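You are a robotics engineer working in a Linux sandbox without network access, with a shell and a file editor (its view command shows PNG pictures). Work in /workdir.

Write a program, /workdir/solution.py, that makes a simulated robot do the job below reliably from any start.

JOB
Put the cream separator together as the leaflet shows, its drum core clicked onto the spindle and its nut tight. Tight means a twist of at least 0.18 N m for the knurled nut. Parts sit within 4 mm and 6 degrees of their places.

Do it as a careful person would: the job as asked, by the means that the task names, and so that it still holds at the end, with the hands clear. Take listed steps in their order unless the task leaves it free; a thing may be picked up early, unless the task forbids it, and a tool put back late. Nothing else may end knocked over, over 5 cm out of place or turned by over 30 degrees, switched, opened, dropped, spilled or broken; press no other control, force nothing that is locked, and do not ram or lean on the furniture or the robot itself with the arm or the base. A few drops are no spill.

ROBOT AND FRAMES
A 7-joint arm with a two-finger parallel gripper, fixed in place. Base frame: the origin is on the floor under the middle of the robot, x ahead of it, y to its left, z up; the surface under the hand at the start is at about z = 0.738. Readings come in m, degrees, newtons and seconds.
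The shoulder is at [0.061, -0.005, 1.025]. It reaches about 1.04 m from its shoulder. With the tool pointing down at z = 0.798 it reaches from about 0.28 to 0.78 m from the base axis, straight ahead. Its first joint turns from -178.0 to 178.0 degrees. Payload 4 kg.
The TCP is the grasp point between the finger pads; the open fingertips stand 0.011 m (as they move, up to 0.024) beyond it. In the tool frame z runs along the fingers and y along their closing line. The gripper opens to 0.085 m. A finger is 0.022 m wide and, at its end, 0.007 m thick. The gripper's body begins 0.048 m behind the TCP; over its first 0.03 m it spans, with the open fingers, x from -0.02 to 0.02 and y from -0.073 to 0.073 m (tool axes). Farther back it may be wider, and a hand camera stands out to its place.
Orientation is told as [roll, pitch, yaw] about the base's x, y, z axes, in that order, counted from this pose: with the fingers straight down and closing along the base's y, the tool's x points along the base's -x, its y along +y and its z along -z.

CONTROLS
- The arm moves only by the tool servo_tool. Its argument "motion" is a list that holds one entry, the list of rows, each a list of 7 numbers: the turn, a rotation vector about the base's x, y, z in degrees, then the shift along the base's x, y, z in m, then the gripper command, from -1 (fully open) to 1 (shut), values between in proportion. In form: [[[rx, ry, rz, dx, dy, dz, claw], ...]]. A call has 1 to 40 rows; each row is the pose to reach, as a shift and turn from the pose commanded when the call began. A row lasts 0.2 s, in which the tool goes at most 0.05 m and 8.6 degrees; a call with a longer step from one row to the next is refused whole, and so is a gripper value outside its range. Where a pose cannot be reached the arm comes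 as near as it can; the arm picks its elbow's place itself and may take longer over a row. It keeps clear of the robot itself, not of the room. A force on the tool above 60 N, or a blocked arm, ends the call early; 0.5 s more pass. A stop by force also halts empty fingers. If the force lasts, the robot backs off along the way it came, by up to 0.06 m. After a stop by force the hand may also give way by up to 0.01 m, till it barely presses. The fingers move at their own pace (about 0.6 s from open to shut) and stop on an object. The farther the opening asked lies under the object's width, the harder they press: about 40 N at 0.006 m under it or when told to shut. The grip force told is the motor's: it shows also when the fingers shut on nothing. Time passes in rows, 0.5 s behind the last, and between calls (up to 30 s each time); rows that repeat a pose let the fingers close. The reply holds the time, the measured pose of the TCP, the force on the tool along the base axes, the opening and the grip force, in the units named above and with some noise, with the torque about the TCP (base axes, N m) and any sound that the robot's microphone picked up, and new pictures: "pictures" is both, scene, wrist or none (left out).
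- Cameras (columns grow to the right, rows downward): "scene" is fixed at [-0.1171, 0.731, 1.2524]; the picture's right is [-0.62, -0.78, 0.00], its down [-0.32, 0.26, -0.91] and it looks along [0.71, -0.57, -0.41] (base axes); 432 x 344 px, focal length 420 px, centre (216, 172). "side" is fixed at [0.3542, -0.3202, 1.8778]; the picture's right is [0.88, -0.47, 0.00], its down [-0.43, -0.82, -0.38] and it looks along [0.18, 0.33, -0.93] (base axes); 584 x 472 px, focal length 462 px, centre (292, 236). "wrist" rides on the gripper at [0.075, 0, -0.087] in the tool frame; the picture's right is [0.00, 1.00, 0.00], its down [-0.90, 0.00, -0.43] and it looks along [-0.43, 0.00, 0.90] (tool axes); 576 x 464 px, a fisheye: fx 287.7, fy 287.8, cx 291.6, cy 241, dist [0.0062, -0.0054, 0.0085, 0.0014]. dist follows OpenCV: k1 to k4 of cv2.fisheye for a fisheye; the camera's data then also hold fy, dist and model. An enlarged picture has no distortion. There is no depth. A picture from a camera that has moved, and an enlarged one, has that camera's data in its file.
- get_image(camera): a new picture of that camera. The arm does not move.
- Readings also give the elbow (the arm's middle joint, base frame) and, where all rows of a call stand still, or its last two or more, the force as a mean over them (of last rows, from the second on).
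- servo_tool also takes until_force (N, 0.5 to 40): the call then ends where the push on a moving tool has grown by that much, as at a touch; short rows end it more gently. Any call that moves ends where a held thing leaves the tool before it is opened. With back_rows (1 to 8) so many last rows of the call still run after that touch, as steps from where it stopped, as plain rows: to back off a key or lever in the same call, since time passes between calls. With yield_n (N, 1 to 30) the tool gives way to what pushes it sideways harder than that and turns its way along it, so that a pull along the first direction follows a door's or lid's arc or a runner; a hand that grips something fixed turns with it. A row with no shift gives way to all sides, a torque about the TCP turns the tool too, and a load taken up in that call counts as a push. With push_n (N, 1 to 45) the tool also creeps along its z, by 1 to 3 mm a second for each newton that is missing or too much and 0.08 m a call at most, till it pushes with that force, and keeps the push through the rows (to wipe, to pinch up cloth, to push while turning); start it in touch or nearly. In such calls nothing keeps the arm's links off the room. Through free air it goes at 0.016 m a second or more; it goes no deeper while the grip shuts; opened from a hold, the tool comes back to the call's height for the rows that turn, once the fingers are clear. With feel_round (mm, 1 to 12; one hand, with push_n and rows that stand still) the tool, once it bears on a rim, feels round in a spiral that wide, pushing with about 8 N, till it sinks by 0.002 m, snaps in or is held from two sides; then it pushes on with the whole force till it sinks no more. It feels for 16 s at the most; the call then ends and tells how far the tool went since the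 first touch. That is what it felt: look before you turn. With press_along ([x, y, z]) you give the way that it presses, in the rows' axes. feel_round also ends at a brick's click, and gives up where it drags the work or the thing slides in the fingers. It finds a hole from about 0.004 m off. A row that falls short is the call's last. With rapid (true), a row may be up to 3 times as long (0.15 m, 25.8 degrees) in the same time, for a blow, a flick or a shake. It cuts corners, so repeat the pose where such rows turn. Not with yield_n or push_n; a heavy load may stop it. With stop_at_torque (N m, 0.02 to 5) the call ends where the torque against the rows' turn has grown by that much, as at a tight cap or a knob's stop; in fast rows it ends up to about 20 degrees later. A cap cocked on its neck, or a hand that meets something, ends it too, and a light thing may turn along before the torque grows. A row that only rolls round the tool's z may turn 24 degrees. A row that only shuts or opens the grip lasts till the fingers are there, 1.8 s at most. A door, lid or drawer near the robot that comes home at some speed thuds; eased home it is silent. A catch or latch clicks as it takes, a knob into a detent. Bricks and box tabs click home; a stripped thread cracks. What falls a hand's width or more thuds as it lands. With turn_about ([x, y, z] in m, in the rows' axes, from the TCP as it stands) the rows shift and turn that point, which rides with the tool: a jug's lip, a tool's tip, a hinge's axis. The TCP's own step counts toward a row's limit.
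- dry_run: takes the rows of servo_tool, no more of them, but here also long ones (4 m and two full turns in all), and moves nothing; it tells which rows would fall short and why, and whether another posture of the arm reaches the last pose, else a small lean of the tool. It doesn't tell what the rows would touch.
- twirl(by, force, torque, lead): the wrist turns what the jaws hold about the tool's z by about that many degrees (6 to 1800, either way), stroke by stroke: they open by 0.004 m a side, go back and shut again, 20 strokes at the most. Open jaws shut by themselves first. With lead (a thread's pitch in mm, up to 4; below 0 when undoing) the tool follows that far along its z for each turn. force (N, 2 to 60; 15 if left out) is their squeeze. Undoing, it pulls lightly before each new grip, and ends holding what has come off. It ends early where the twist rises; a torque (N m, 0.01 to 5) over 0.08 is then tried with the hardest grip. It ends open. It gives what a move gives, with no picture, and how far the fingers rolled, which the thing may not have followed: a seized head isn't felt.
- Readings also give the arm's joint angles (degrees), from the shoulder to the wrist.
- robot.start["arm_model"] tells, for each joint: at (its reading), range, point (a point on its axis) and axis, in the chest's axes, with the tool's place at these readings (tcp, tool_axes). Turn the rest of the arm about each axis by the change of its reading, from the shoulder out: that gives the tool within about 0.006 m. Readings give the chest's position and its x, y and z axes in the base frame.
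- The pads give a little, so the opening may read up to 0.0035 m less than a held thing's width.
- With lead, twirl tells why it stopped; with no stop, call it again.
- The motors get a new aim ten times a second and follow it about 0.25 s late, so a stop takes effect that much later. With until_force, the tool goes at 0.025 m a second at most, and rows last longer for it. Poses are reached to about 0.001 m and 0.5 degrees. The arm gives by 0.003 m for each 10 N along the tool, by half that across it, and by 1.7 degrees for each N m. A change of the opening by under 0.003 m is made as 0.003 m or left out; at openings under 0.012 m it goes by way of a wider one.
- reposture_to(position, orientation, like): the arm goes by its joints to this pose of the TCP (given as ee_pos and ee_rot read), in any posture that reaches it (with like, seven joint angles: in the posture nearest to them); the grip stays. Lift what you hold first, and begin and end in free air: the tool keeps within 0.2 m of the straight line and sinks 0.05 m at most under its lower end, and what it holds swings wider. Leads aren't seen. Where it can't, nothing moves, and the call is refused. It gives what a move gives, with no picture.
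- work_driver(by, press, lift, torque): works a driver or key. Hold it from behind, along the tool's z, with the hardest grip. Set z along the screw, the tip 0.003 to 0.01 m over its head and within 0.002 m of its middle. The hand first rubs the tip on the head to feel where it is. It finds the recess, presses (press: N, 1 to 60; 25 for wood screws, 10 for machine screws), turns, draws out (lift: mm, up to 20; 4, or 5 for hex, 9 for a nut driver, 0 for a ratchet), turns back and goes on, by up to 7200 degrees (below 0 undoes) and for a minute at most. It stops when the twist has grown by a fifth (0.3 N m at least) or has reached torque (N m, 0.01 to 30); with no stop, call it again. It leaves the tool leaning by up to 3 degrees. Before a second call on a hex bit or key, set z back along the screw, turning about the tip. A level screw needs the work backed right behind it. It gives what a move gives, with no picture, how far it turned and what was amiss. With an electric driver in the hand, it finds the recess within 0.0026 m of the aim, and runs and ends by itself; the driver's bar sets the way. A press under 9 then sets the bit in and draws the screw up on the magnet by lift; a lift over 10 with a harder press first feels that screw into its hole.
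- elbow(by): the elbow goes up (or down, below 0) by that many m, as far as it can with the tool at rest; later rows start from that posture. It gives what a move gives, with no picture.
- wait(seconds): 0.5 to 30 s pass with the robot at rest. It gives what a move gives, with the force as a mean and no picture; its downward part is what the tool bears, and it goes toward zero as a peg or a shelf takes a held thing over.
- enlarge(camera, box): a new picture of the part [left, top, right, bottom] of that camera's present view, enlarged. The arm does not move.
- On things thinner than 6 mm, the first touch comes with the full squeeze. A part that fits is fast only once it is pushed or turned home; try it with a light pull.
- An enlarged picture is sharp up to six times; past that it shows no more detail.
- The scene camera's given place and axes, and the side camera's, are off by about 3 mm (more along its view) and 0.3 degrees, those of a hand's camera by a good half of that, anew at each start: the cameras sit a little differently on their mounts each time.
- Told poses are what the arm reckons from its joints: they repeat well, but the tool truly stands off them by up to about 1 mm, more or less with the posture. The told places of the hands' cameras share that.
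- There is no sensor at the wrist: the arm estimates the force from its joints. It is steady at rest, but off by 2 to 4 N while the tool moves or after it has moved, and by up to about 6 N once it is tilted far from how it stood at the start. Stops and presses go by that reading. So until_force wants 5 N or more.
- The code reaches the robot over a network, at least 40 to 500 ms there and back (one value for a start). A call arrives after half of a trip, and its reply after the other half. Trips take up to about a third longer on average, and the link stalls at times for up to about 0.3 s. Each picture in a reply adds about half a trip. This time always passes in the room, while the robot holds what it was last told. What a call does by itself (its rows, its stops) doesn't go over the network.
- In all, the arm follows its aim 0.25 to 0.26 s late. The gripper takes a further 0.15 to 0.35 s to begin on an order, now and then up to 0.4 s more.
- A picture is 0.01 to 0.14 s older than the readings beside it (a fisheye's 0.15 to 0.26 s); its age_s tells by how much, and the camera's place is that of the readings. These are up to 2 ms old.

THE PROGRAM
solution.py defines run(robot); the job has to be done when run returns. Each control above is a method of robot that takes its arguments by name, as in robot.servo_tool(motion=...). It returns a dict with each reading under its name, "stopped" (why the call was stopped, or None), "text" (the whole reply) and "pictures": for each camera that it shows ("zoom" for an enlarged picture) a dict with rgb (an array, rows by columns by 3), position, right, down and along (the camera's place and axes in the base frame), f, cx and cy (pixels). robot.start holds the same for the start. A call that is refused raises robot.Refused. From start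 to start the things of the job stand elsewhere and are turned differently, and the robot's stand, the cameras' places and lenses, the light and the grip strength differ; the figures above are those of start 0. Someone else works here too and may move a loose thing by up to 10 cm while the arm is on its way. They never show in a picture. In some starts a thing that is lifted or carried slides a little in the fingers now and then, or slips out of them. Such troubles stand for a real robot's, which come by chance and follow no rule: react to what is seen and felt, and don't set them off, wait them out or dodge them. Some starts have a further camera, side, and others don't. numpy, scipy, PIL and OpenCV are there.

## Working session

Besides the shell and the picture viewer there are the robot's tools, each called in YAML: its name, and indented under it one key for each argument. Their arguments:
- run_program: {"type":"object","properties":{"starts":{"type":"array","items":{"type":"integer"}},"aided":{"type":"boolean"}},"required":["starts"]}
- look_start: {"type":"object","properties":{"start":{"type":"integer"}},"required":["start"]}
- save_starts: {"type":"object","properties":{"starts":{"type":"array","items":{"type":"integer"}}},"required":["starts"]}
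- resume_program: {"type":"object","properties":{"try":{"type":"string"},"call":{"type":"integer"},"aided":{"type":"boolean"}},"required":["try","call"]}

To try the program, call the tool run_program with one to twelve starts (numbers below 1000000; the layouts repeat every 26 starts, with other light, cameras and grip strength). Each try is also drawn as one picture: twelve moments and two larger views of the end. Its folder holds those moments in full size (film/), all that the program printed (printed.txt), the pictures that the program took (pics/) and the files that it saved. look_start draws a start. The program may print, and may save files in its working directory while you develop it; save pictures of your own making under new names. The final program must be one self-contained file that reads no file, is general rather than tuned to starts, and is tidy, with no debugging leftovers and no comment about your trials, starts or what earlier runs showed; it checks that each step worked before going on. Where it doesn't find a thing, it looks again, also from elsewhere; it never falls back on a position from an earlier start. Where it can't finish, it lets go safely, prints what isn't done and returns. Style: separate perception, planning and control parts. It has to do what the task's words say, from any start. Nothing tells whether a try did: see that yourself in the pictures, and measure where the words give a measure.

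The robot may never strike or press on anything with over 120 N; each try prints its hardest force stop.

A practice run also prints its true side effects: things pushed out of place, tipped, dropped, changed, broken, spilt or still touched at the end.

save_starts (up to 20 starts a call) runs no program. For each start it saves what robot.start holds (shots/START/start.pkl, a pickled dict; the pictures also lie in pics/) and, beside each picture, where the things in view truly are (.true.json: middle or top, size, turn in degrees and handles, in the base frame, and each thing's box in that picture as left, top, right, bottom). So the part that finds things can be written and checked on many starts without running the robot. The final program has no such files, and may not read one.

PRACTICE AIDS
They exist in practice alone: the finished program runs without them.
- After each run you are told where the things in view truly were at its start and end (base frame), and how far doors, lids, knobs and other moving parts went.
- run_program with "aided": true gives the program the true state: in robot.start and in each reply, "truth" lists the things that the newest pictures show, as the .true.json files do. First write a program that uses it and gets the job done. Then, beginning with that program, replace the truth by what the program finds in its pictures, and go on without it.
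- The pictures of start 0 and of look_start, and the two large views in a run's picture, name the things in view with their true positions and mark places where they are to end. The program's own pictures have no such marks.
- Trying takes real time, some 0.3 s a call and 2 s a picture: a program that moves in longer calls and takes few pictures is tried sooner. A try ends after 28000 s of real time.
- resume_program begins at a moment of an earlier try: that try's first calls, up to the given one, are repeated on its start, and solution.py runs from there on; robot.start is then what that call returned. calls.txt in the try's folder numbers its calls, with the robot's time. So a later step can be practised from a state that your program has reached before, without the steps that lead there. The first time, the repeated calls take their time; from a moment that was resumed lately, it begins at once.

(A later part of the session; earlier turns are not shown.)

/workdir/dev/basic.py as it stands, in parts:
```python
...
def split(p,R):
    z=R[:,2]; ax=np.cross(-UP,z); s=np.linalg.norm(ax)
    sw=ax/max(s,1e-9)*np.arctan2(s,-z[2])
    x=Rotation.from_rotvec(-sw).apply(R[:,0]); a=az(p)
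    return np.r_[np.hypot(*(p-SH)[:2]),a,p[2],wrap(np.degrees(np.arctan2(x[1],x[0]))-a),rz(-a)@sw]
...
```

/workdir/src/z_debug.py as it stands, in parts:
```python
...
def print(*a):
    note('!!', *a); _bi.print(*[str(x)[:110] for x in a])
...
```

```bash
cd /workdir; cat > dev/puts.py <<'E'
import glob,re,sys,collections
S=collections.defaultdict(list)
for f in sorted(sum([glob.glob(f'/workdir/runs/{r}_start*/notes.txt') for r in sys.argv[1:]],[])):
    name=None; n=0
    for l in open(f):
        m=re.match(r'(plan|stopover) (\w+ \w+)',l)
        if m or l.startswith('end') or 'insp' in l:
            if n: S[name].append(n if n==1 else '%d(%s)'%(n,f.split('/')[-2].replace('_start','s')))
            n=0
            if m: name=m.group(2) if m.group(1)=='plan' else 'stopover'
        n+=l.startswith('  held')
for k,v in S.items(): print(k,len(v),[x for x in v if x!=1])
E
python3 dev/puts.py 015 022 023 025; grep -h '^housing' runs/025_start28/notes.txt runs/023_start5/notes.txt; grep -h 'insp' runs/025_start28/notes.txt | sed -n '2,12p' | cut -c1-60
```

```text
drum core 28 []
cone disc 84 []
drum hood 28 []
knurled nut 27 ['3(015s16)']
milk spout 28 []
cream spout 30 []
float chamber 29 []
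orange float 29 []
milk hopper 30 ['3(023s5)', '2(025s44)']
red stopper 31 ['12(015s15)', '2(015s16)', '2(015s17)']
stopover 13 ['6(025s44)']
housing [534.0 252.8 745.3] -147.00 1.01 1.00
housing [408.5 410.3 741.9] -124.00 0.95 1.00
  insp drum core 21 [0.8 0.9 -0.2] tilt 0.22 yaw -0.00 m 0.9
  insp drum core 23 [0.6 0.5 -1.3] tilt 0.23 yaw -0.00 m 0.9
  insp cone disc 27 [0.9 0.8 -0.4] tilt 0.44 yaw -0.00 m 0.9
  insp cone disc 31 [1.4 0.1 -1.0] tilt 0.47 yaw 0.00 m 0.90
  insp cone disc 35 [0.5 0.5 0.3] tilt 0.29 yaw 0.00 m 0.90 
  insp drum hood 39 [1.1 0.3 -0.0] tilt 0.24 yaw -0.00 m 0.9
  insp knurled nut 43 [0.2 -0.2 2.6] tilt 0.45 yaw -0.00 m 0
  insp knurled nut 45 [0.9 -0.2 -3.2] tilt 1.26 yaw 0.01 m 0
  insp milk spout 49 [0.1 1.7 -0.0] tilt 0.62 yaw 0.17 m 0.8
  insp cream spout 53 [0.0 0.9 -0.0] tilt 0.55 yaw 0.04 m 0.
  insp float chamber 57 [1.2 0.5 -0.0] tilt 0.28 yaw -0.00 m
```

```bash
cd /workdir && ls && wc -l src/*.py && cat build.sh && cat src/a_geometry.py src/b_shapes.py
```

```text
__pycache__
build.sh
dev
my
n.sh
pics
runs
shots
solution.py
src
start0
truth.py
   325 src/a_geometry.py
    84 src/b_shapes.py
   221 src/c_perception.py
   428 src/d_search.py
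   514 src/e_planning.py
   148 src/g_control.py
   290 src/h_handling.py
   129 src/j_job.py
    56 src/z_debug.py
  2195 total
#!/bin/bash
# usage: build.sh [extra files appended for practice]
cd /workdir; cat src/[a-y]_*.py "$@" > solution.py; python3 -m py_compile solution.py
"""Puts the cream separator together as its leaflet shows.

The file has five parts:
  models      poses, and the shapes of the parts and of the hand
  perception  finds those shapes in the pictures of the hand camera
  planning    chooses grasps and viewpoints that are in reach and touch nothing else
  control     moves the arm and the fingers
  job         the leaflet's steps, each checked before the next begins
Lengths are in metres and angles in degrees, but for the shape tables, which are in mm.
"""
import contextlib
import copy
import functools
import itertools
from collections import Counter
from dataclasses import dataclass, replace

import cv2
import numpy as np
from scipy.spatial.transform import Rotation

# ----------------------------------------------------------------------------------------------
# Models
# ----------------------------------------------------------------------------------------------

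MM = 0.001
X, Y, Z = np.eye(3)
SHOULDER = np.array([0.06, 0.0, 1.025])
TOLD_TABLE = 0.738


def turn(axis, degrees):
    return Rotation.from_rotvec(np.radians(degrees) * np.asarray(axis, float)).as_matrix()


def unit(vectors):
    return vectors / (np.linalg.norm(vectors, axis=-1, keepdims=True) + 1e-12)


def wrap(degrees, period=360.0):
    return (degrees + period / 2) % period - period / 2


def heading_of(vector):
    return float(np.degrees(np.arctan2(vector[1], vector[0])))


def angle_between(a, b):
    return float(np.degrees(np.arctan2(np.linalg.norm(np.cross(a, b)), np.dot(a, b))))


def swing(a, b):
    """The shortest rotation that takes direction a to direction b."""
    return turn(unit(np.cross(a, b)), angle_between(a, b))


def bearing(point):
    """The direction in which a point lies, seen from the shoulder."""
    return heading_of(point - SHOULDER)


def polar(radius, degrees, height):
    return np.append(SHOULDER[:2] + radius * turn(Z, degrees)[:2, 0], height)


def level_distance(a, b):
    return float(np.hypot(a[0] - b[0], a[1] - b[1]))


class Pose:
    """A place p and axes R."""

    def __init__(self, p=(0, 0, 0), R=None):
        self.p = np.array(p, float)
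        self.R = np.eye(3) if R is None else R

    def __call__(self, points):
        return np.asarray(points) @ self.R.T + self.p

    def __mul__(self, other):
        return Pose(self(other.p), self.R @ other.R)

    def local(self, points):
        return (np.asarray(points) - self.p) @ self.R

    def inverse(self):
        return Pose(-self.p @ self.R, self.R.T)

    def shifted(self, shift):
        return Pose(self.p + shift, self.R)

    def turned(self, rotation, about):
        return Pose(about + rotation @ (self.p - about), rotation @ self.R)

    def nudged(self, step, about):
        """Turned by the rotation vector step[3:] (radians) and shifted by step[:3]."""
        return self.turned(Rotation.from_rotvec(step[3:]).as_matrix(), about).shifted(step[:3])

    def step_to(self, other):
        return np.r_[other.p - self.p, Rotation.from_matrix(other.R @ self.R.T).as_rotvec()]

    @property
    def yaw(self):
        return heading_of(self.R[:, 0])

    @property
    def tilt(self):
        return angle_between(self.R[:, 2], Z)


def line_points(a, b, spacing=2 * MM):
    """Points along a straight edge, and the edge's direction at each."""
    count = max(2, int(np.linalg.norm(b - a) / spacing))
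    share = (np.arange(count)[:, None] + 0.5) / count
    return a + share * (b - a), np.tile(unit(b - a), (count, 1))


def spokes(count):
    """Level unit vectors, evenly spread."""
    angles = np.linspace(0, 2 * np.pi, int(count), endpoint=False)
    return np.column_stack([np.cos(angles), np.sin(angles), 0 * angles])


def signed_distance(mask):
    """Each cell's distance from the mask, in cells: below zero inside."""
    return (cv2.distanceTransform(1 - mask, cv2.DIST_L2, 5)
            - cv2.distanceTransform(mask, cv2.DIST_L2, 5) + mask)


class Lathe:
    """A solid of revolution. Its section is (radius, height) in mm, listed anticlockwise.

    Its sharp corners show as rims, but for the dull ones; marks are rims that are painted on.
    """

    CELL = 0.25 * MM
    MARGIN = 20 * MM

    def __init__(self, section, marks=(), dull=(), pose=None):
        self.section = np.array(section, float) * MM
        self.pose = pose or Pose()
        before = self.section - np.roll(self.section, 1, 0)
        after = np.roll(self.section, -1, 0) - self.section
        bend = unit(before)[:, 0] * unit(after)[:, 1] - unit(before)[:, 1] * unit(after)[:, 0]
        sharp = [corner for corner, sine in zip(section, bend)
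                 if sine > 0.5 and corner[0] > 0 and corner not in dull]
        self.rims = np.array([*sharp, *marks]) * MM
        self.corner = self.section.max(0) + self.MARGIN
        cells = np.rint((self.section + [0, self.MARGIN]) / self.CELL).astype(np.int32)
        columns, rows = cells.max(0) + round(self.MARGIN / self.CELL) + 2
        filled = cv2.fillPoly(np.zeros((rows, columns), np.uint8), [cells], 1)
        self.distances = signed_distance(filled) * self.CELL

    def distance(self, points):
        """Distance from the surface, below zero inside."""
        local = self.pose.local(points)
        radius, height = np.hypot(local[..., 0], local[..., 1]), local[..., 2]
        r, h = np.minimum(radius, self.corner[0]), np.clip(height, -self.MARGIN, self.corner[1])
        rows, columns = np.rint((h + self.MARGIN) / self.CELL), np.rint(r / self.CELL)
        near = self.distances[rows.astype(int), columns.astype(int)]
        return near + np.hypot(radius - r, height - h)

    def edges(self, eye):
        """Points and directions of the rims, and of the flanks as seen from the eye."""
        eye = self.pose.local(eye)
        pieces = []
        for radius, height in self.rims:
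            out = spokes(30 + 1.3 * radius / MM)
            pieces.append((radius * out + height * Z, np.cross(Z, out)))
        for (r0, z0), (r1, z1) in zip(self.section, self.section[1:]):
            if z1 - z0 < 6 * MM:
                continue
            cosine = (r0 + (r1 - r0) * (eye[2] - z0) / (z1 - z0)) / (np.hypot(*eye[:2]) + 1e-9)
            for side in (-1, 1) if abs(cosine) < 0.9 else ():
                out = turn(Z, heading_of(eye) + side * np.degrees(np.arccos(cosine)))[:, 0]
                pieces.append(line_points(r0 * out + z0 * Z, r1 * out + z1 * Z))
        points, directions = (np.vstack(column) for column in zip(*pieces))
        return self.pose(points), directions @ self.pose.R.T

    def skin(self, spacing):
        rings = [ring for a, b in zip(self.section, np.roll(self.section, -1, 0))
                 for ring in np.linspace(a, b, int(np.linalg.norm(b - a) / spacing) + 2)[1:]]
        return self.pose(np.vstack([radius * spokes(6 + 6 * radius / spacing) + height * Z
                                    for radius, height in rings]))


class Block:
    """A box between two corners, padded all round so that its edges are rounded; in mm."""

    def __init__(self, low, high, padding=0.0):
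        self.low, self.high = np.minimum(low, high) * MM, np.maximum(low, high) * MM
        self.corners = np.array(list(itertools.product(*zip(self.low, self.high))))
        self.padding = padding * MM

    def distance(self, points):
        beyond = np.maximum(self.low - points, points - self.high)
        return (np.linalg.norm(np.maximum(beyond, 0), axis=-1) + np.minimum(beyond.max(-1), 0)
                - self.padding)

    def edges(self, eye):
        """The edges of the outline: those between a face that the eye sees and one it doesn't."""
        pieces = []
        for a, b in itertools.combinations(self.corners, 2):
            seen = np.where(a == self.low, eye < self.low, eye > self.high)
            if np.sum(a != b) == 1 and np.sum(seen[a == b]) == 1:
                out = unit(np.cross(b - a, eye - a))
                out *= self.padding * np.sign(out @ (2 * a - self.low - self.high))
                pieces.append(line_points(a + out, b + out, MM))
        return tuple(np.vstack(column) for column in zip(*pieces))

    def skin(self, spacing):
        axes = [np.linspace(a, b, int((b - a) / spacing) + 2)
                for a, b in zip(self.low - self.padding, self.high + self.padding)]
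        points = np.array(list(itertools.product(*axes)))
        return points[self.distance(points) > -1e-6]


class Wire:
    """Straight edges, each from one point to another in mm, with no body."""

    def __init__(self, lines):
        pieces = [line_points(np.array(a) * MM, np.array(b) * MM, MM) for a, b in lines]
        self.points, self.directions = (np.vstack(column) for column in zip(*pieces))

    def distance(self, points):
        return np.ones(points.shape[:-1])

    def edges(self, eye):
        return self.points, self.directions

    def skin(self, spacing):
        return self.points


@dataclass(eq=False)
class Shape:
    """A kind of part, with its origin in the middle of its foot."""

    name: str
    solids: list
    signature: tuple = None  # height and radii, in mm, of the rims by which it is spotted
    colour: str = None
    period: float = None     # the turn after which it looks the same; None for a round part

    def __post_init__(self):
        self.points = np.vstack([solid.skin(10 * MM) for solid in self.solids])
        self.height = self.points[:, 2].max()
        self.size = np.linalg.norm(self.points - self.height / 2 * Z, axis=1).max()

    def fine_points(self):
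        return np.vstack([solid.skin(2.5 * MM) for solid in self.solids])

    @property
    def radius(self):
        return self.solids[0].section[:, 0].max()

    def distance(self, points):
        return np.min([solid.distance(points) for solid in self.solids], axis=0)


@dataclass(eq=False)
class Thing:
    """A part at a pose, and how well the pictures bear that out (0 to 1)."""

    shape: Shape
    pose: Pose
    match: float = 0.0

    @property
    def middle(self):
        return self.pose(self.shape.height / 2 * Z)

    @property
    def crown(self):
        return self.pose(self.shape.height * Z)

    @property
    def points(self):
        return self.pose(self.shape.points)

    @property
    def top(self):
        return self.points[:, 2].max()

    @property
    def upright(self):
        return self.pose.tilt < 15

    def shifted(self, shift):
        return Thing(self.shape, self.pose.shifted(shift))

    def turned(self, rotation):
        return Thing(self.shape, self.pose.turned(rotation, self.middle))

    def spun(self, degrees):
        return Thing(self.shape, self.pose * Pose(R=turn(Z, degrees)))

    def distance(self, points):
        return self.shape.distance(self.pose.local(points))

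    def hides(self, points, eye):
        """For each point, whether this thing stands between it and the eye."""
        size = self.shape.size
        ways = unit(eye - points)
        nearest = np.sum((self.middle - points) * ways, axis=1)
        close = np.linalg.norm(points + nearest[:, None] * ways - self.middle, axis=1) < size
        close &= nearest > -size
        steps = np.maximum(nearest[close, None] - size, MM) + np.arange(0, 2 * size, 1.5 * MM)
        hidden = np.zeros(len(points), bool)
        samples = points[close, None] + steps[..., None] * ways[close, None]
        hidden[close] = self.distance(samples).min(1) < -0.3 * MM
        return hidden

    def outline(self, eye, others=()):
        """The edge points that show from the eye, with their directions."""
        pieces = [solid.edges(self.pose.local(eye)) for solid in self.shape.solids]
        points, directions = (np.vstack(column) for column in zip(*pieces))
        points, directions = self.pose(points), directions @ self.pose.R.T
        for thing in (self, *others):
            shown = ~thing.hides(points, eye)
            points, directions = points[shown], directions[shown]
        return points, directions


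SPOUT_WALL = [(61.6, 6), (61.6, 0), (62, 0), (62, 6), (65.9, 6), (65.8, 32.2), (63.4, 32.2),
              (63.4, 8)]
SPOUT_TUBE = Lathe([(0, -1), (7.8, 0), (7.8, 64.4), (0, 64.4)], dull=[(7.8, 0)],
                   pose=Pose([65 * MM, 0, 18.4 * MM], turn(Y, 95.6)))

HOUSING = Shape("motor housing", [Lathe(
    [(0, 0), (71, 0), (74.7, 9.5), (71.7, 56.5), (66, 65.5), (65.9, 95), (63, 94.7), (63, 65.5),
     (11.6, 65.5), (11.6, 77), (4.5, 77), (4.5, 91.5), (2, 96.5), (0, 96.5)],
    dull=[(71, 0), (2, 96.5)])], (95, [62.5, 66]))
CORE = Shape("drum core", [Lathe(
    [(0, 0), (41, 0), (41, 7.7), (15, 7.7), (15, 26.7), (9.6, 26.7), (9.5, 90.6), (7.5, 93),
     (0, 93)], marks=[(34.5, 8), (36.4, 8), (15.1, 7.8)])], (8, [35.5]))
DISC = Shape("cone disc", [Lathe(
    [(26, 0), (33.6, 0), (17.8, 19.8), (14.9, 19.8), (14.9, 29.7), (10.6, 29.7), (10.6, 18.8)],
    marks=[(15, 19.9)], dull=[(26, 0)])], (30, [10.5, 15]))
HOOD = Shape("drum hood", [Lathe(
    [(37, 0), (40, 0), (40, 29.9), (18.9, 58.9), (16, 58.9), (16, 68.9), (10.6, 68.9), (10.6, 57),
     (37, 28)], dull=[(37, 0)])], (69, [10.5, 16]))
NUT = Shape("knurled nut", [Lathe([(10.2, 0), (17, 0), (17, 11.7), (10.2, 11.7)])],
            (12, [10, 17]), "brass")
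MILK_SPOUT = Shape("milk spout", [Lathe(
    SPOUT_WALL + [(46.4, 8), (46.4, 20.2), (44, 20.2), (44, 6)], dull=[(61.6, 0), (44, 6)]),
    SPOUT_TUBE], (32, [63, 66]), "blue", 360)
CREAM_SPOUT = Shape("cream spout", [Lathe(
    SPOUT_WALL + [(47, 8), (35, 24.2), (32.3, 24.2), (44, 6)], dull=[(61.6, 0), (44, 6)]),
    SPOUT_TUBE], (32, [63, 66]), "yellow", 360)
SPOUTS = (MILK_SPOUT, CREAM_SPOUT)
CHAMBER = Shape("float chamber", [Lathe(
    [(0, 0), (62.4, 0), (62.4, 6), (65.4, 6.6), (37.9, 38.6), (37.8, 72), (35.2, 72), (35.2, 37),
     (0, 37)], marks=[(38, 38.7)], dull=[(62.4, 0)])], (72, [35, 38]))
FLOAT = Shape("orange float", [Lathe(
    [(0, 0), (27.5, 0), (29, 1.7), (29, 11.8), (7, 11.8), (7, 25.8), (0, 25.8)], dull=[(27.5, 0)])],
    (12, [29]), "red")
HOPPER = Shape("milk hopper", [Lathe(
    [(8.4, 0), (34, 0), (34, 6), (42, 6), (73.3, 30.5), (84.8, 78.2), (82.3, 78.2), (71, 31.8),
     (41.4, 9.3), (13.4, 9.3), (13.4, 24.2), (10, 24.2), (8.3, 21.6)],
    dull=[(82.3, 78.2), (10, 24.2)])], (78, [85]))
STOPPER = Shape("red stopper", [Lathe(
    [(0, 0), (7.4, 0), (7.6, 20), (12.5, 20), (12.5, 23), (4.5, 23), (4.5, 80), (0, 80)],
    dull=[(4.5, 80)]), Block((-13, -3, 81), (13, 3, 95), 3)], None, "red", 180)
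STAND = Shape("wooden stand", [Lathe(
    [(0, 0), (24, 0), (24, 20), (9.5, 20), (9.5, 4), (0, 4)])], (20, [9.5, 24]))

# The leaflet: each part, its foot's height in mm over the housing's, its turn from the label.
LEAFLET = [(CORE, 78, 0), (DISC, 87.3, 0), (DISC, 99.3, 0), (DISC, 111.3, 0), (HOOD, 86, 0),
           (NUT, 155, 0), (MILK_SPOUT, 89, -90), (CREAM_SPOUT, 115, 90), (CHAMBER, 141, 0),
           (FLOAT, 178, 0), (HOPPER, 207, 0), (STOPPER, 211, 90)]
# How far over its seat a part rests until it is pressed or screwed home.
UNFASTENED = {CORE: 2 * MM, NUT: 5 * MM, STOPPER: 14.5 * MM}
# The parts that only rest on their seats, and the part that covers each.
COVERS = {MILK_SPOUT: CREAM_SPOUT, CREAM_SPOUT: CHAMBER, CHAMBER: HOPPER, FLOAT: HOPPER,
          HOPPER: None}

FULL_OPENING = 0.085
CAMERA = Pose([0.0748, 0, -0.0878], turn(Y, -25.5) @ turn(Z, 90))


def fingertip(opening):
    """How far the fingertips stand beyond the TCP: the fingers swing forward as they shut."""
    return float(np.sqrt(0.0575 ** 2 - (opening / 2 - 0.0055) ** 2) - 0.033)


def finger_blocks(opening):
    """Pads, knuckles and links of both fingers, in the tool frame."""
    pad, tip, share = opening / 2 / MM, fingertip(opening) / MM, opening / FULL_OPENING
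    crank = (62.3 - 7 * (1 - share) ** 2, -63.6 - 23.7 * share)
    spans = [(11, pad, pad + 8, tip - 38, tip), (14, pad + 1, pad + 20, tip - 50, tip - 35),
             (14, 30, crank[0], -94, crank[1])]
    for half, start, end in ((14, (pad + 25.7, tip - 51), crank),
                             (20, (pad + 7.7, tip - 46), (13.2, -77.5))):
        spans += [(half, y - 6, y + 6, z - 6, z + 6) for y, z in np.linspace(start, end, 5)]
    return [Block((-half, side * inner, back), (half, side * outer, front))
            for half, inner, outer, back, front in spans for side in (-1, 1)]


PALM = Block((-38, -43, -140), (38, 43, -64))
WRIST_BLOCKS = [Block((38, -26, -125), (100, 26, -75)), Block((-46, -46, -310), (46, 46, -140)),
                Block((46, -48, -185), (85, 48, -140)), Block((-58, -22, -126), (-38, 22, -82))]
PAD_EDGES = [((11, 49.2, -24), (11, 49.2, 5)), ((-11.1, 42.7, -20), (-11.1, 42.7, 5)),
             ((9.2, 43.5, 10), (9.2, 48.5, 10)), ((11, 43.5, -26.7), (11, 48.5, -26.7)),
             ((-6, 42.7, 11), (6, 42.7, 11))]
OPEN_PADS = Shape("open pads", [Wire(np.array(PAD_EDGES) * [1, side, 1]) for side in (-1, 1)])
```

```bash
cd /workdir && cat src/e_planning.py
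```

```text
# ----------------------------------------------------------------------------------------------
# Planning
# ----------------------------------------------------------------------------------------------

UPPER_ARM, FOREARM, WRIST_TO_TCP = 0.421, 0.314, 0.31
FINGERS_DOWN = np.diag([1.0, -1.0, -1.0])


def hand_axes(heading, lean=0.0):
    """Fingers down and the camera toward the heading; a lean points the fingers that way too."""
    return turn(Z, heading) @ turn(Y, -lean) @ FINGERS_DOWN


def arm_coordinates(hand):
    """Radius, bearing, height, twist of the wrist and tilt: the arm moves simply along these."""
    toward, tilt = bearing(hand.p), swing(-Z, hand.R[:, 2])
    twist = wrap(heading_of(tilt.T @ hand.R[:, 0]) - toward)
    return np.array([level_distance(hand.p, SHOULDER), toward, hand.p[2], twist,
                     *turn(Z, -toward) @ Rotation.from_matrix(tilt).as_rotvec()])


def hand_at(coordinates):
    radius, toward, height, twist = coordinates[:4]
    tilt = Rotation.from_rotvec(turn(Z, toward) @ coordinates[4:]).as_matrix()
    return Pose(polar(radius, toward, height), tilt @ hand_axes(toward + twist))


def between(start, end, shares):
    """Hand poses on the way from start to end, never twisting through the wrist's stop."""
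    a, b = arm_coordinates(start), arm_coordinates(end)
    return [hand_at(a + share * (b - a)) for share in shares]


def in_reach(hand, spare=0.015):
    """Whether the arm, with its elbow up, holds that pose with its joints clear of their stops."""
    wrist = hand.p - WRIST_TO_TCP * hand.R[:, 2] - SHOULDER
    stretch = np.linalg.norm(wrist)
    if not 0.3 < stretch < UPPER_ARM + FOREARM - spare or np.hypot(*wrist[:2]) < 0.15:
        return False
    hinge = unit(np.cross(wrist, Z))
    rise = np.arccos((UPPER_ARM ** 2 + stretch ** 2 - FOREARM ** 2) / (2 * UPPER_ARM * stretch))
    forearm = unit(wrist - UPPER_ARM * turn(hinge, np.degrees(rise)) @ unit(wrist))
    bend = angle_between(forearm, hand.R[:, 2])
    twist = angle_between(np.cross(hand.R[:, 2], forearm), hand.R[:, 1])
    return 14 < bend < 110 and twist < 160 and abs(arm_coordinates(hand)[3]) < 160


def viewpoint(point, distance, heading, lean, slant, twist=0.0):
    """The hand pose from which the camera sees a point, looking slant degrees along the heading."""
    axes = hand_axes(heading + twist, lean)
    eye = point + distance * turn(Z, heading) @ turn(Y, -slant) @ Z
    return Pose(eye - axes @ CAMERA.p, axes)


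def overlook(radius, toward, height):
    """The hand pose at that place from which the camera looks straight down."""
    return Pose(polar(radius, toward, height), hand_axes(toward, 25))


def front_view(housing):
    return viewpoint(housing.middle, 0.36, bearing(housing.middle), 35, 35, twist=-85)


def resting(seat):
    """A part as it rests on its seat before it is fastened."""
    return seat.shifted(UNFASTENED.get(seat.shape, 0) * Z)


def turn_to(thing, seat):
    """How far a thing has to be turned to face as it should on its seat."""
    return wrap(seat.pose.yaw - thing.pose.yaw, seat.shape.period) if seat.shape.period else 0.0


def misfit(thing, seat):
    """How far a thing is off its seat: under 1 if it sits well."""
    play = {FLOAT: 2.5, STOPPER: 3.8}.get(seat.shape, 3) * MM
    return max(level_distance(thing.middle, seat.middle) / play, abs(turn_to(thing, seat)) / 4,
               abs(thing.middle[2] - seat.middle[2]) / (3.2 * MM), thing.pose.tilt / 4)


def has_arrived(thing, seat):
    """Whether a thing sits well, or well enough to be turned and pressed or screwed home."""
    if seat.shape not in UNFASTENED:
        return misfit(thing, seat) < 1
    proud = np.clip(thing.pose.p[2] - seat.pose.p[2], 0, UNFASTENED[seat.shape])
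    return misfit(thing.spun(turn_to(thing, seat)), seat.shifted(proud * Z)) < 1.5


@dataclass
class Hold:
    """A way to pinch a part, in mm: the radius and height of the place, the part's width there,
    and the height under which the fingertips mustn't come."""

    radius: float
    height: float
    width: float
    floor: float
    slope: float = 0.0
    angles: tuple = range(0, 360, 15)
    play: float = 7.0      # the gap between each pad and the part as the hand comes and goes
    blind: tuple = (0, 0)  # the leans between which the held part's top hides the rest of it
    cost: float = 0.0


OFF_THE_TUBE = range(-45, 226, 15)
HOLDS = {
    CORE: [Hold(0, 74, 19.2, 60)],
    DISC: [Hold(0, 25.5, 30, 21.3)],
    HOOD: [Hold(0, 64.5, 32, 60.3)],
    NUT: [Hold(0, 6.5, 34, 1.8)],
    MILK_SPOUT: [Hold(64, 22, 5, 12, play=5, angles=OFF_THE_TUBE)],
    CREAM_SPOUT: [Hold(64, 22, 5, 12, play=5, angles=OFF_THE_TUBE)],
    CHAMBER: [Hold(0, 56, 76, 45), Hold(36, 60, 4, 49, cost=3)],
    FLOAT: [Hold(0, 20, 14, 14, play=5.5)],
    HOPPER: [Hold(79.5, 63, 3, 48, slope=14)],
    STOPPER: [Hold(0, 88, 32, 78, angles=(90, 270), blind=(25, 50)),
              Hold(0, 88, 12, 78, angles=(0, 180), blind=(15, 57), cost=0.5)],
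}
FALLEN_HOLDS = {
    DISC: [Hold(0, 1, 67, -6, cost=3)],
    HOOD: [Hold(38.5, 12, 3, 3, cost=3)],
    FLOAT: [Hold(0, 6, 58, 0, cost=1)],
    STOPPER: [Hold(0, 50, 9, 43, play=5, cost=2)],
}
LEANS = (0, 10, -10, 20, -20, 30, -30, 38, -38, 45, -45, 52, -52, 60, -60)
HOVER = 0.022
LOW_LIFT = 0.012
UNKNOWN_HEIGHT = 0.29


@dataclass
class Grip:
    """The hand's pose in a part's frame, and the openings on the part and clear of it."""

    shape: Shape
    hand: Pose
    width: float
    opening: float
    blind: bool
    cost: float

    def load(self, hand):
        """The held part, with the hand at that pose."""
        return Thing(self.shape, hand * self.hand.inverse())


def grips(thing, table):
    """All the grips on a resting thing, whether or not there is room for them."""
    points = thing.pose(thing.shape.fine_points)
    holds = HOLDS[thing.shape] + ([] if thing.upright else FALLEN_HOLDS.get(thing.shape, []))
    snug = [replace(hold, play=3, cost=hold.cost + 1) for hold in holds if hold.width > 6]
    for hold in holds + snug:
        width, depth = hold.width * MM, (hold.height - hold.floor) * MM
        opening = min(width + 2 * hold.play * MM, FULL_OPENING)
        corners = np.array([(x, 0, fingertip(width)) for x in (-11 * MM, 11 * MM)])
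        for angle, side in itertools.product(hold.angles, (0, 180) if hold.radius else (0,)):
            wall = Pose(R=turn(Z, angle)) * Pose(np.array([0, hold.radius, hold.height]) * MM,
                                                 turn(X, -hold.slope) @ turn(Z, side))
            up = (thing.pose * wall).R[2]
            beneath = np.linalg.norm((points - thing.pose(wall.p))[:, :2], axis=1) < 0.02
            floor = max(table + 1.8 * MM, min(points[beneath, 2], default=table) + 0.5 * MM)
            for lean in LEANS if abs(up[1]) < 0.5 else ():
                pitch = lean + np.degrees(np.arctan2(-up[0], up[2]))
                axes = wall.R @ hand_axes(0, pitch)
                toward_low_corner = np.clip(-axes[2, 0] / 0.3, -1, 1) * max(10 * MM - depth, 0)
                hand = Pose(wall.p, axes) * Pose([-toward_low_corner, 0, depth - fingertip(width)])
                hand = hand.shifted(max(hold.floor * MM - hand(corners)[:, 2].min(), 0)
                                    * wall.R[:, 2])
                hand = hand.shifted(max(floor - thing.pose(hand(corners))[:, 2].min(), 0)
                                    * thing.pose.R[2])
                blind = hold.blind[0] < pitch < hold.blind[1]
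                cost = hold.cost + abs(lean) / 12 + 1.5 * blind + 8 * up[1] ** 2
                yield Grip(thing.shape, hand, width, opening, blind, cost)


def attitudes(thing):
    """Groups of axes in which to set a thing down straight ahead of the robot, the best first.

    A fallen part is stood up, or let go of aslant so that it tips onto its foot, or else laid down
    with its top toward the robot.
    """
    yaws, tilt = (0, 60, -60, 120, -120, 180), thing.pose.tilt
    if thing.upright:
        return [[turn(Z, thing.pose.yaw - bearing(thing.middle) + yaw)
                 for yaw in (yaws if thing.shape.period else [0])]]
    lying = turn(Z, 180 - heading_of(thing.pose.R[:, 2])) @ thing.pose.R
    choices = [(rest, yaws) for rest in ([0] if thing.shape is STOPPER else [0, 22, 44])]
    return [[turn(Z, yaw) @ turn(Y, tilt - rest) @ lying for yaw in some]
            for rest, some in [*choices, (min(tilt, 115), yaws[:3])]]


@functools.lru_cache(maxsize=None)
def hand_skin(opening):
    """Points on the hand, and the least gap that each has to keep: the pads may come closest."""
    fingers = finger_blocks(opening)
    skins = [(block.skin(spacing), gap) for blocks, spacing, gap in (
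        (fingers[:2], 4 * MM, 1.5 * MM), (fingers[2:], 8 * MM, 3 * MM),
        ([PALM, *WRIST_BLOCKS], 12 * MM, 6 * MM)) for block in blocks]
    return (np.vstack([points for points, _ in skins]),
            np.concatenate([np.full(len(points), gap) for points, gap in skins]))


def alike(thing):
    """The thing in each of the poses in which it looks the same."""
    return [thing.spun(angle) for angle in np.arange(0, 360, thing.shape.period or 15)]


def droop(shape):
    """How far a held part may come to hang lower than it was taken."""
    return 0.2 * shape.radius


def upward(hand):
    """The way up from a grip that stays between the pads, for each metre of height."""
    way = Z - hand.R[2, 1] * hand.R[:, 1]
    return way / way[2]


def hover(thing, grip):
    """The pose over a grip at which the fingertips are clear of the thing."""
    hand = thing.pose * grip.hand
    lowest = hand(hand_skin(grip.opening)[0])[:, 2].min()
    return hand.shifted((thing.top + HOVER - lowest) * upward(hand))


def poke(point):
    """The most upright pose in reach from which the shut fingertips press down on a point."""
    hands = [Pose(point, hand_axes(bearing(point), lean))
             * Pose([min(lean, 8) * MM, 0, -fingertip(0)]) for lean in (0, 8, 14, 20, 26)]
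    return next((hand for hand in hands if in_reach(hand.shifted(HOVER * Z), 0.02)), hands[-1])


def gap_to(things, points, least=0.0):
    """By how much the points are farther from the things than they have to be."""
    gaps = np.ones(len(points))
    for thing in things:
        near = np.linalg.norm(points - thing.middle, axis=1) < thing.shape.size + 0.03
        gaps[near] = np.minimum(gaps[near], thing.distance(points[near]))
    return np.min(gaps - least)


def skyline(things, margin):
    """A map of the height of the things within a margin of each cell."""
    heights = np.zeros(Chart.SIZE, np.float32)
    for thing in things:
        points = thing.pose(thing.shape.fine_points)
        columns, rows = np.rint(Chart.cells(points)).astype(int).T
        np.maximum.at(heights, (rows % Chart.SIZE[0], columns % Chart.SIZE[1]), points[:, 2])
    return cv2.dilate(heights, Chart.disc(margin))


def arch(start, end, aside, skin, clear):
    """Hand poses along a way that bows aside, high enough to keep the skin's points clear."""
    shares = np.linspace(0, 1, 51)
    way = np.linspace(arm_coordinates(start), arm_coordinates(end), len(shares))
    metres = np.array([1, np.radians(way[:, 0].mean())])
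    outward, round_about = unit((way[-1, :2] - way[0, :2]) * metres)
    way[:, :2] += np.outer(1 - (2 * shares - 1) ** 4, [-round_about, outward]) * aside / metres
    needed = way[:, 2] + [np.max(Chart.read(clear, points) - points[:, 2])
                          for points in (hand_at(place)(skin) for place in way)]
    needed[[0, -1]] = np.maximum(needed[[0, -1]], way[[0, -1], 2])
    needed = np.minimum(np.maximum.accumulate(needed), np.maximum.accumulate(needed[::-1])[::-1])
    gone = np.r_[0, np.cumsum(np.linalg.norm(np.diff(way[:, :2], axis=0) * metres, axis=1))]
    way[:, 2] = np.max(needed - 1.8 * np.abs(gone[:, None] - gone), axis=1)
    return [hand_at(place) for place in way]


def twist_cost(hand):
    return (arm_coordinates(hand)[3] / 120) ** 2


@dataclass(eq=False)
class Transfer:
    """How to take a thing to a goal. aside is the level way by which it is first drawn out from
    under or beside something."""

    grip: Grip
    aside: np.ndarray
    goal: Thing
    cost: float


class Bench:
    """What is known of the workplace: the stack built so far, the loose things, the table top."""

    def __init__(self, housing):
        self.housing = housing
        self.table = housing.pose.p[2]
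        self.stack = [housing]
        self.seats = [Thing(shape, housing.pose * Pose(height * MM * Z, turn(Z, yaw)))
                      for shape, height, yaw in LEAFLET]  # those still to be filled
        self.loose = []
        self.phantoms = []  # things that wide views showed and a close look didn't
        self.snags = []     # hand poses at which a grasp failed
        self.top = self.bare = np.zeros(Chart.SIZE, np.uint8)
        self.from_edge = self.from_unknown = np.ones(Chart.SIZE, np.float32)

    def note_bare(self, bare):
        self.bare = bare
        self.top = self.top | Chart.table_top(bare, self.loose + [self.housing])
        self.from_edge = -signed_distance(self.top) * Chart.CELL
        self.from_unknown = signed_distance(Chart.beyond(self.top)) * Chart.CELL

    def after(self, steps):
        """The bench as it will be once so many more seats are filled."""
        later = copy.copy(self)
        later.stack, later.seats = self.stack + self.seats[:steps], self.seats[steps:]
        later.loose = [thing for thing in self.loose
                       if all(thing.shape is not seat.shape for seat in self.seats[:steps])]
        return later

    def others(self, thing=None):
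        return [other for other in self.loose + self.stack if other is not thing]

    def part(self, shape):
        return next((thing for thing in self.loose if thing.shape is shape), None)

    def missing(self):
        """The shapes that are still wanted, and whose places aren't known."""
        wanted, known = (Counter(thing.shape for thing in things)
                         for things in (self.seats, self.loose))
        return list((wanted - known).elements())

    def on_stack(self, thing):
        return level_distance(thing.pose.p, self.housing.pose.p) < 0.03

    def rise_over(self, goal):
        """How far over its goal a part is brought before it is let down."""
        top = max(thing.top for thing in self.stack) if self.on_stack(goal) else self.table
        return top + HOVER + droop(goal.shape) - goal.points[:, 2].min()

    def crowding(self, things, points, least=0.0):
        """The cost of coming near the things or the unknown: infinite where one is touched."""
        gap = gap_to(things, points, least)
        low = points[points[:, 2] < self.table + UNKNOWN_HEIGHT]
        unknown = Chart.read(self.from_unknown, low).min(initial=1.0)
        if gap < 0:
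            return np.inf
        return 4 * max(1 - gap / 0.016, 0) ** 3 + 4 * max(1 - unknown / 0.025, 0) ** 2

    def cost_at(self, thing, grip, rise):
        """How awkward a grip is, with the way so far up from it: infinite if it can't be done."""
        hand = thing.pose * grip.hand
        if not (in_reach(hand) and in_reach(hand.shifted(rise * Z))):
            return np.inf
        skin, least = hand_skin(grip.opening)
        points = hand(skin)
        if np.min(points[:, 2] - least) < self.table or gap_to(self.stack, points, least) < 0:
            return np.inf
        beside = [other for other in self.others(thing)
                  if not (self.on_stack(thing) and other in self.stack)]
        snags = sum(np.linalg.norm(hand.step_to(snag) / np.repeat([0.012, 0.25], 3)) < 1
                    for snag in self.snags)
        return (self.crowding(beside, points, least) + twist_cost(hand) + 4 * snags
                + (not in_reach(hand, 0.03)))

    def landing(self, goal, grip, limit=np.inf):
        """The cost of setting a part down in that grip, and the goal as it is best turned."""
        best, rise = None, self.rise_over(goal)
        for turned in sorted(alike(goal), key=lambda thing: twist_cost(thing.pose * grip.hand)):
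            if twist_cost(turned.pose * grip.hand) < limit:
                cost = self.cost_at(turned, grip, rise)
                limit, best = (cost, turned) if cost < limit else (limit, best)
        return limit, best

    def ways_out(self, thing, rising):
        """The level ways that a thing can be drawn before it goes up, each with its cost."""
        away, others = heading_of(thing.middle - self.housing.pose.p), self.others(thing)
        if self.on_stack(thing):
            return [(0.0, np.zeros(3))]
        shaft = np.vstack([thing.points + lift * Z for lift in np.arange(0.01, 0.3, 0.01)])
        grazing = 9.0 if gap_to(others, shaft) > -0.7 * MM else np.inf
        ways = [(min(rising(thing.points), grazing), np.zeros(3))]
        for length, angle in itertools.product((0.02, 0.045, 0.08), range(-90, 91, 30)):
            aside = length * turn(Z, away + angle)[:, 0]
            swept_points = [thing.points + LOW_LIFT * Z + share * aside for share in (0.4, 0.7, 1)]
            worse = self.crowding(others, np.vstack(swept_points)) - self.crowding([], thing.points)
            ways.append((0.8 + 8 * length + max(worse, 0) + rising(swept_points[-1]), aside))
        return sorted(ways, key=lambda way: way[0])[:8]

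    def transfer(self, thing, goal):
        """The best way to take a thing to a goal in one grip, or None."""
        others = self.others(thing)
        skylines = [(cost, skyline(others, margin * MM))
                    for cost, margin in ((np.inf, 3), (2.5, 7), (1.0, 16))]

        def rising(points):
            return 0.0 if self.on_stack(thing) else sum(
                cost for cost, tops in skylines if np.any(Chart.read(tops, points) > points[:, 2]))

        best, ways = Transfer(None, None, None, np.inf), self.ways_out(thing, rising)
        for grip in sorted(grips(thing, self.table), key=lambda grip: grip.cost):
            if grip.cost + ways[0][0] >= best.cost:
                break
            if grip.blind and self.on_stack(goal):
                continue
            hand, (skin, least) = thing.pose * grip.hand, hand_skin(grip.opening)
            points, up = hand(skin), hover(thing, grip).p - hand.p
            taking = grip.cost + self.cost_at(thing, grip, up[2])
            if taking + ways[0][0] >= best.cost or gap_to([thing], points, least / 5) < 0:
                continue
            setting, turned = self.landing(goal, grip, best.cost - taking - ways[0][0])
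            for cost, aside in ways if turned else ():
                cost += taking + setting + rising(points + aside)
                if aside.any() and cost < best.cost:
                    cost += max(self.crowding(others, points + aside / 2 + lift, least)
                                for lift in (LOW_LIFT * Z, up))
                if cost < best.cost and in_reach(hand.shifted(up + aside)):
                    best = Transfer(grip, aside, turned, cost)
        return best if best.grip else None

    def free_places(self, thing, group):
        """The thing at roomy places on the table, in the attitudes of a group, the handiest first.
        The places differ well, and are clear of all that will be built."""
        taken = (skyline(self.others(thing) + self.seats, 3 * MM) > 0).astype(np.uint8)
        room = np.minimum(signed_distance(taken) * Chart.CELL, self.from_edge)
        places, best = [], {}
        for radius, toward in itertools.product(np.arange(0.36, 0.72, 0.025), range(-90, 140, 3)):
            place = polar(radius, toward, self.table)
            from_stack = level_distance(place, self.housing.pose.p)
            if Chart.read(room, place) < thing.shape.radius + 0.01 or from_stack < 0.15:
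                continue
            standing = Thing(thing.shape, Pose(place))
            for index, axes in enumerate(group):
                placed = on_table(standing.turned(turn(Z, toward) @ axes), self.table)
                gap = Chart.read(room, placed.points).min()
                cost = (level_distance(place, thing.middle) + index / 60 - 8 * min(gap, 0.06)
                        - 2 * min(from_stack, 0.24) + abs(radius - 0.55))
                region = index, (radius - 0.35) // 0.1, toward > bearing(self.housing.middle)
                places += [(cost, region, placed)] if gap > 0.012 else []
        for _, region, placed in sorted(places, key=lambda place: place[0]):
            best.setdefault(region, placed)
        return list(best.values())

    def stopover(self, thing):
        """The best way to set a thing down where it is easy to take again, or None."""
        for group in attitudes(thing):
            plans = (self.transfer(thing, place) for place in self.free_places(thing, group)[:24])
            plans = list(itertools.islice(filter(None, plans), 3))
            if plans:
                return min(plans, key=lambda plan: plan.cost + 0.7 * plans.index(plan))
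        return None

    def toward_seat(self, thing):
        """The best way to take a thing to the next seat, or else to a stopover, or None."""
        direct = thing.pose.tilt < 40 and self.transfer(thing, resting(self.seats[0]))
        return direct or self.stopover(thing)

    def refuge(self, thing, grip):
        """A place on the table where a held thing can be set down, or None."""
        places = (place for group in attitudes(thing) for place in self.free_places(thing, group))
        return next(filter(None, (self.landing(place, grip)[1] for place in places)), None)

    def hiding_places(self, near):
        """Where a part that went missing near a point may lie: blots on the table come early."""
        tops = skyline(self.others(), 6 * MM)
        area = cv2.morphologyEx(self.top, cv2.MORPH_CLOSE, Chart.disc(0.045))
        blots = cv2.erode(area, Chart.disc(6 * MM)) * (self.bare == 0) * (tops == 0)
        cells = np.dstack(np.indices(Chart.SIZE)[::-1])
        scores = (cv2.GaussianBlur(blots.astype(float), (0, 0), 10) + area
                  - 0.8 * np.linalg.norm(cells - Chart.cells(near), axis=-1) * Chart.CELL)
        for place, _ in Chart.peaks(scores, 24, apart=0.05):
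            around = Chart.read(tops, place + 0.02 * spokes(7)[:, :2])
            yield np.append(place, max(np.median(around), self.table))

    def headroom(self, things, floor=STOPPER.height):
        """A map of the height above which the way is clear of the things and of the unknown."""
        heights = np.maximum(skyline(things, 14 * MM), self.table + floor) + 0.02
        unknown = self.from_unknown < -8 * MM
        return np.maximum(heights, unknown * (self.table + UNKNOWN_HEIGHT))

    def surmised(self):
        """All that is known, and what may already rest on the next seat."""
        return self.others() + [resting(seat) for seat in self.seats[:1]]

    def lookout(self, marks, distance, twists):
        """A hand pose in free air from which the camera sees most of the marks, or None."""
        clear, skin = self.headroom(self.surmised()), hand_skin(FULL_OPENING)[0]
        point = marks.mean(0)
        for farther, twist, slant in itertools.product((0, 0.05, 0.11, 0.18), twists, (22, 10)):
            hand = viewpoint(point, distance + farther, bearing(point) + twist, slant + 13, slant)
            points = hand(skin)
            if in_reach(hand) and np.all(Chart.read(clear, points) < points[:, 2]):
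                hidden = [other.hides(marks, hand(CAMERA.p)) for other in self.others()]
                if np.any(hidden, axis=0).mean() < 0.45:
                    return hand
        return None

    def route(self, start, end, grip=None):
        """Hand poses from start to end: up, over all that stands between, and down.

        A load is kept low and over free table, where a fall would do the least harm.
        """
        skin = [hand_skin(grip.opening if grip else FULL_OPENING)[0][::3], hand_skin(0.0)[0][::9]]
        skin = np.vstack(skin + [grip.load(Pose()).points] if grip else skin)
        low = grip and len(self.missing()) < 2
        clear = self.headroom(self.others() if grip else self.surmised(),
                              0.016 if low else STOPPER.height) + (droop(grip.shape) if grip else 0)
        best, best_cost = None, np.inf
        for aside in (0, 0.06, -0.06, 0.12, -0.12, 0.2, -0.2, 0.28, -0.28):
            poses = [start, *arch(start, end, aside, skin, clear), end]
            lengths = [np.linalg.norm(b.p - a.p) for a, b in zip(poses, poses[1:])]
            risks = [self.risk(grip.load(pose), clear) if grip else 1 for pose in poses[1:]]
            cost = np.dot(lengths, risks)
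            cost += cost < best_cost and 3 * sum(not in_reach(pose, 0.005) for pose in poses)
            best, best_cost = (poses[1:], cost) if cost < best_cost else (best, best_cost)
        return best

    def risk(self, load, clear):
        """How bad a fall from there would be: from high up, onto other things, near the edge."""
        points = load.points
        over_others = np.mean(Chart.read(clear, points) > clear[0, 0])
        near_edge = np.clip(1 - Chart.read(self.from_edge, load.middle) / 0.1, 0, 2)
        return 1 + (points[:, 2].min() - self.table) / 0.04 + 4 * over_others + 6 * near_edge
```

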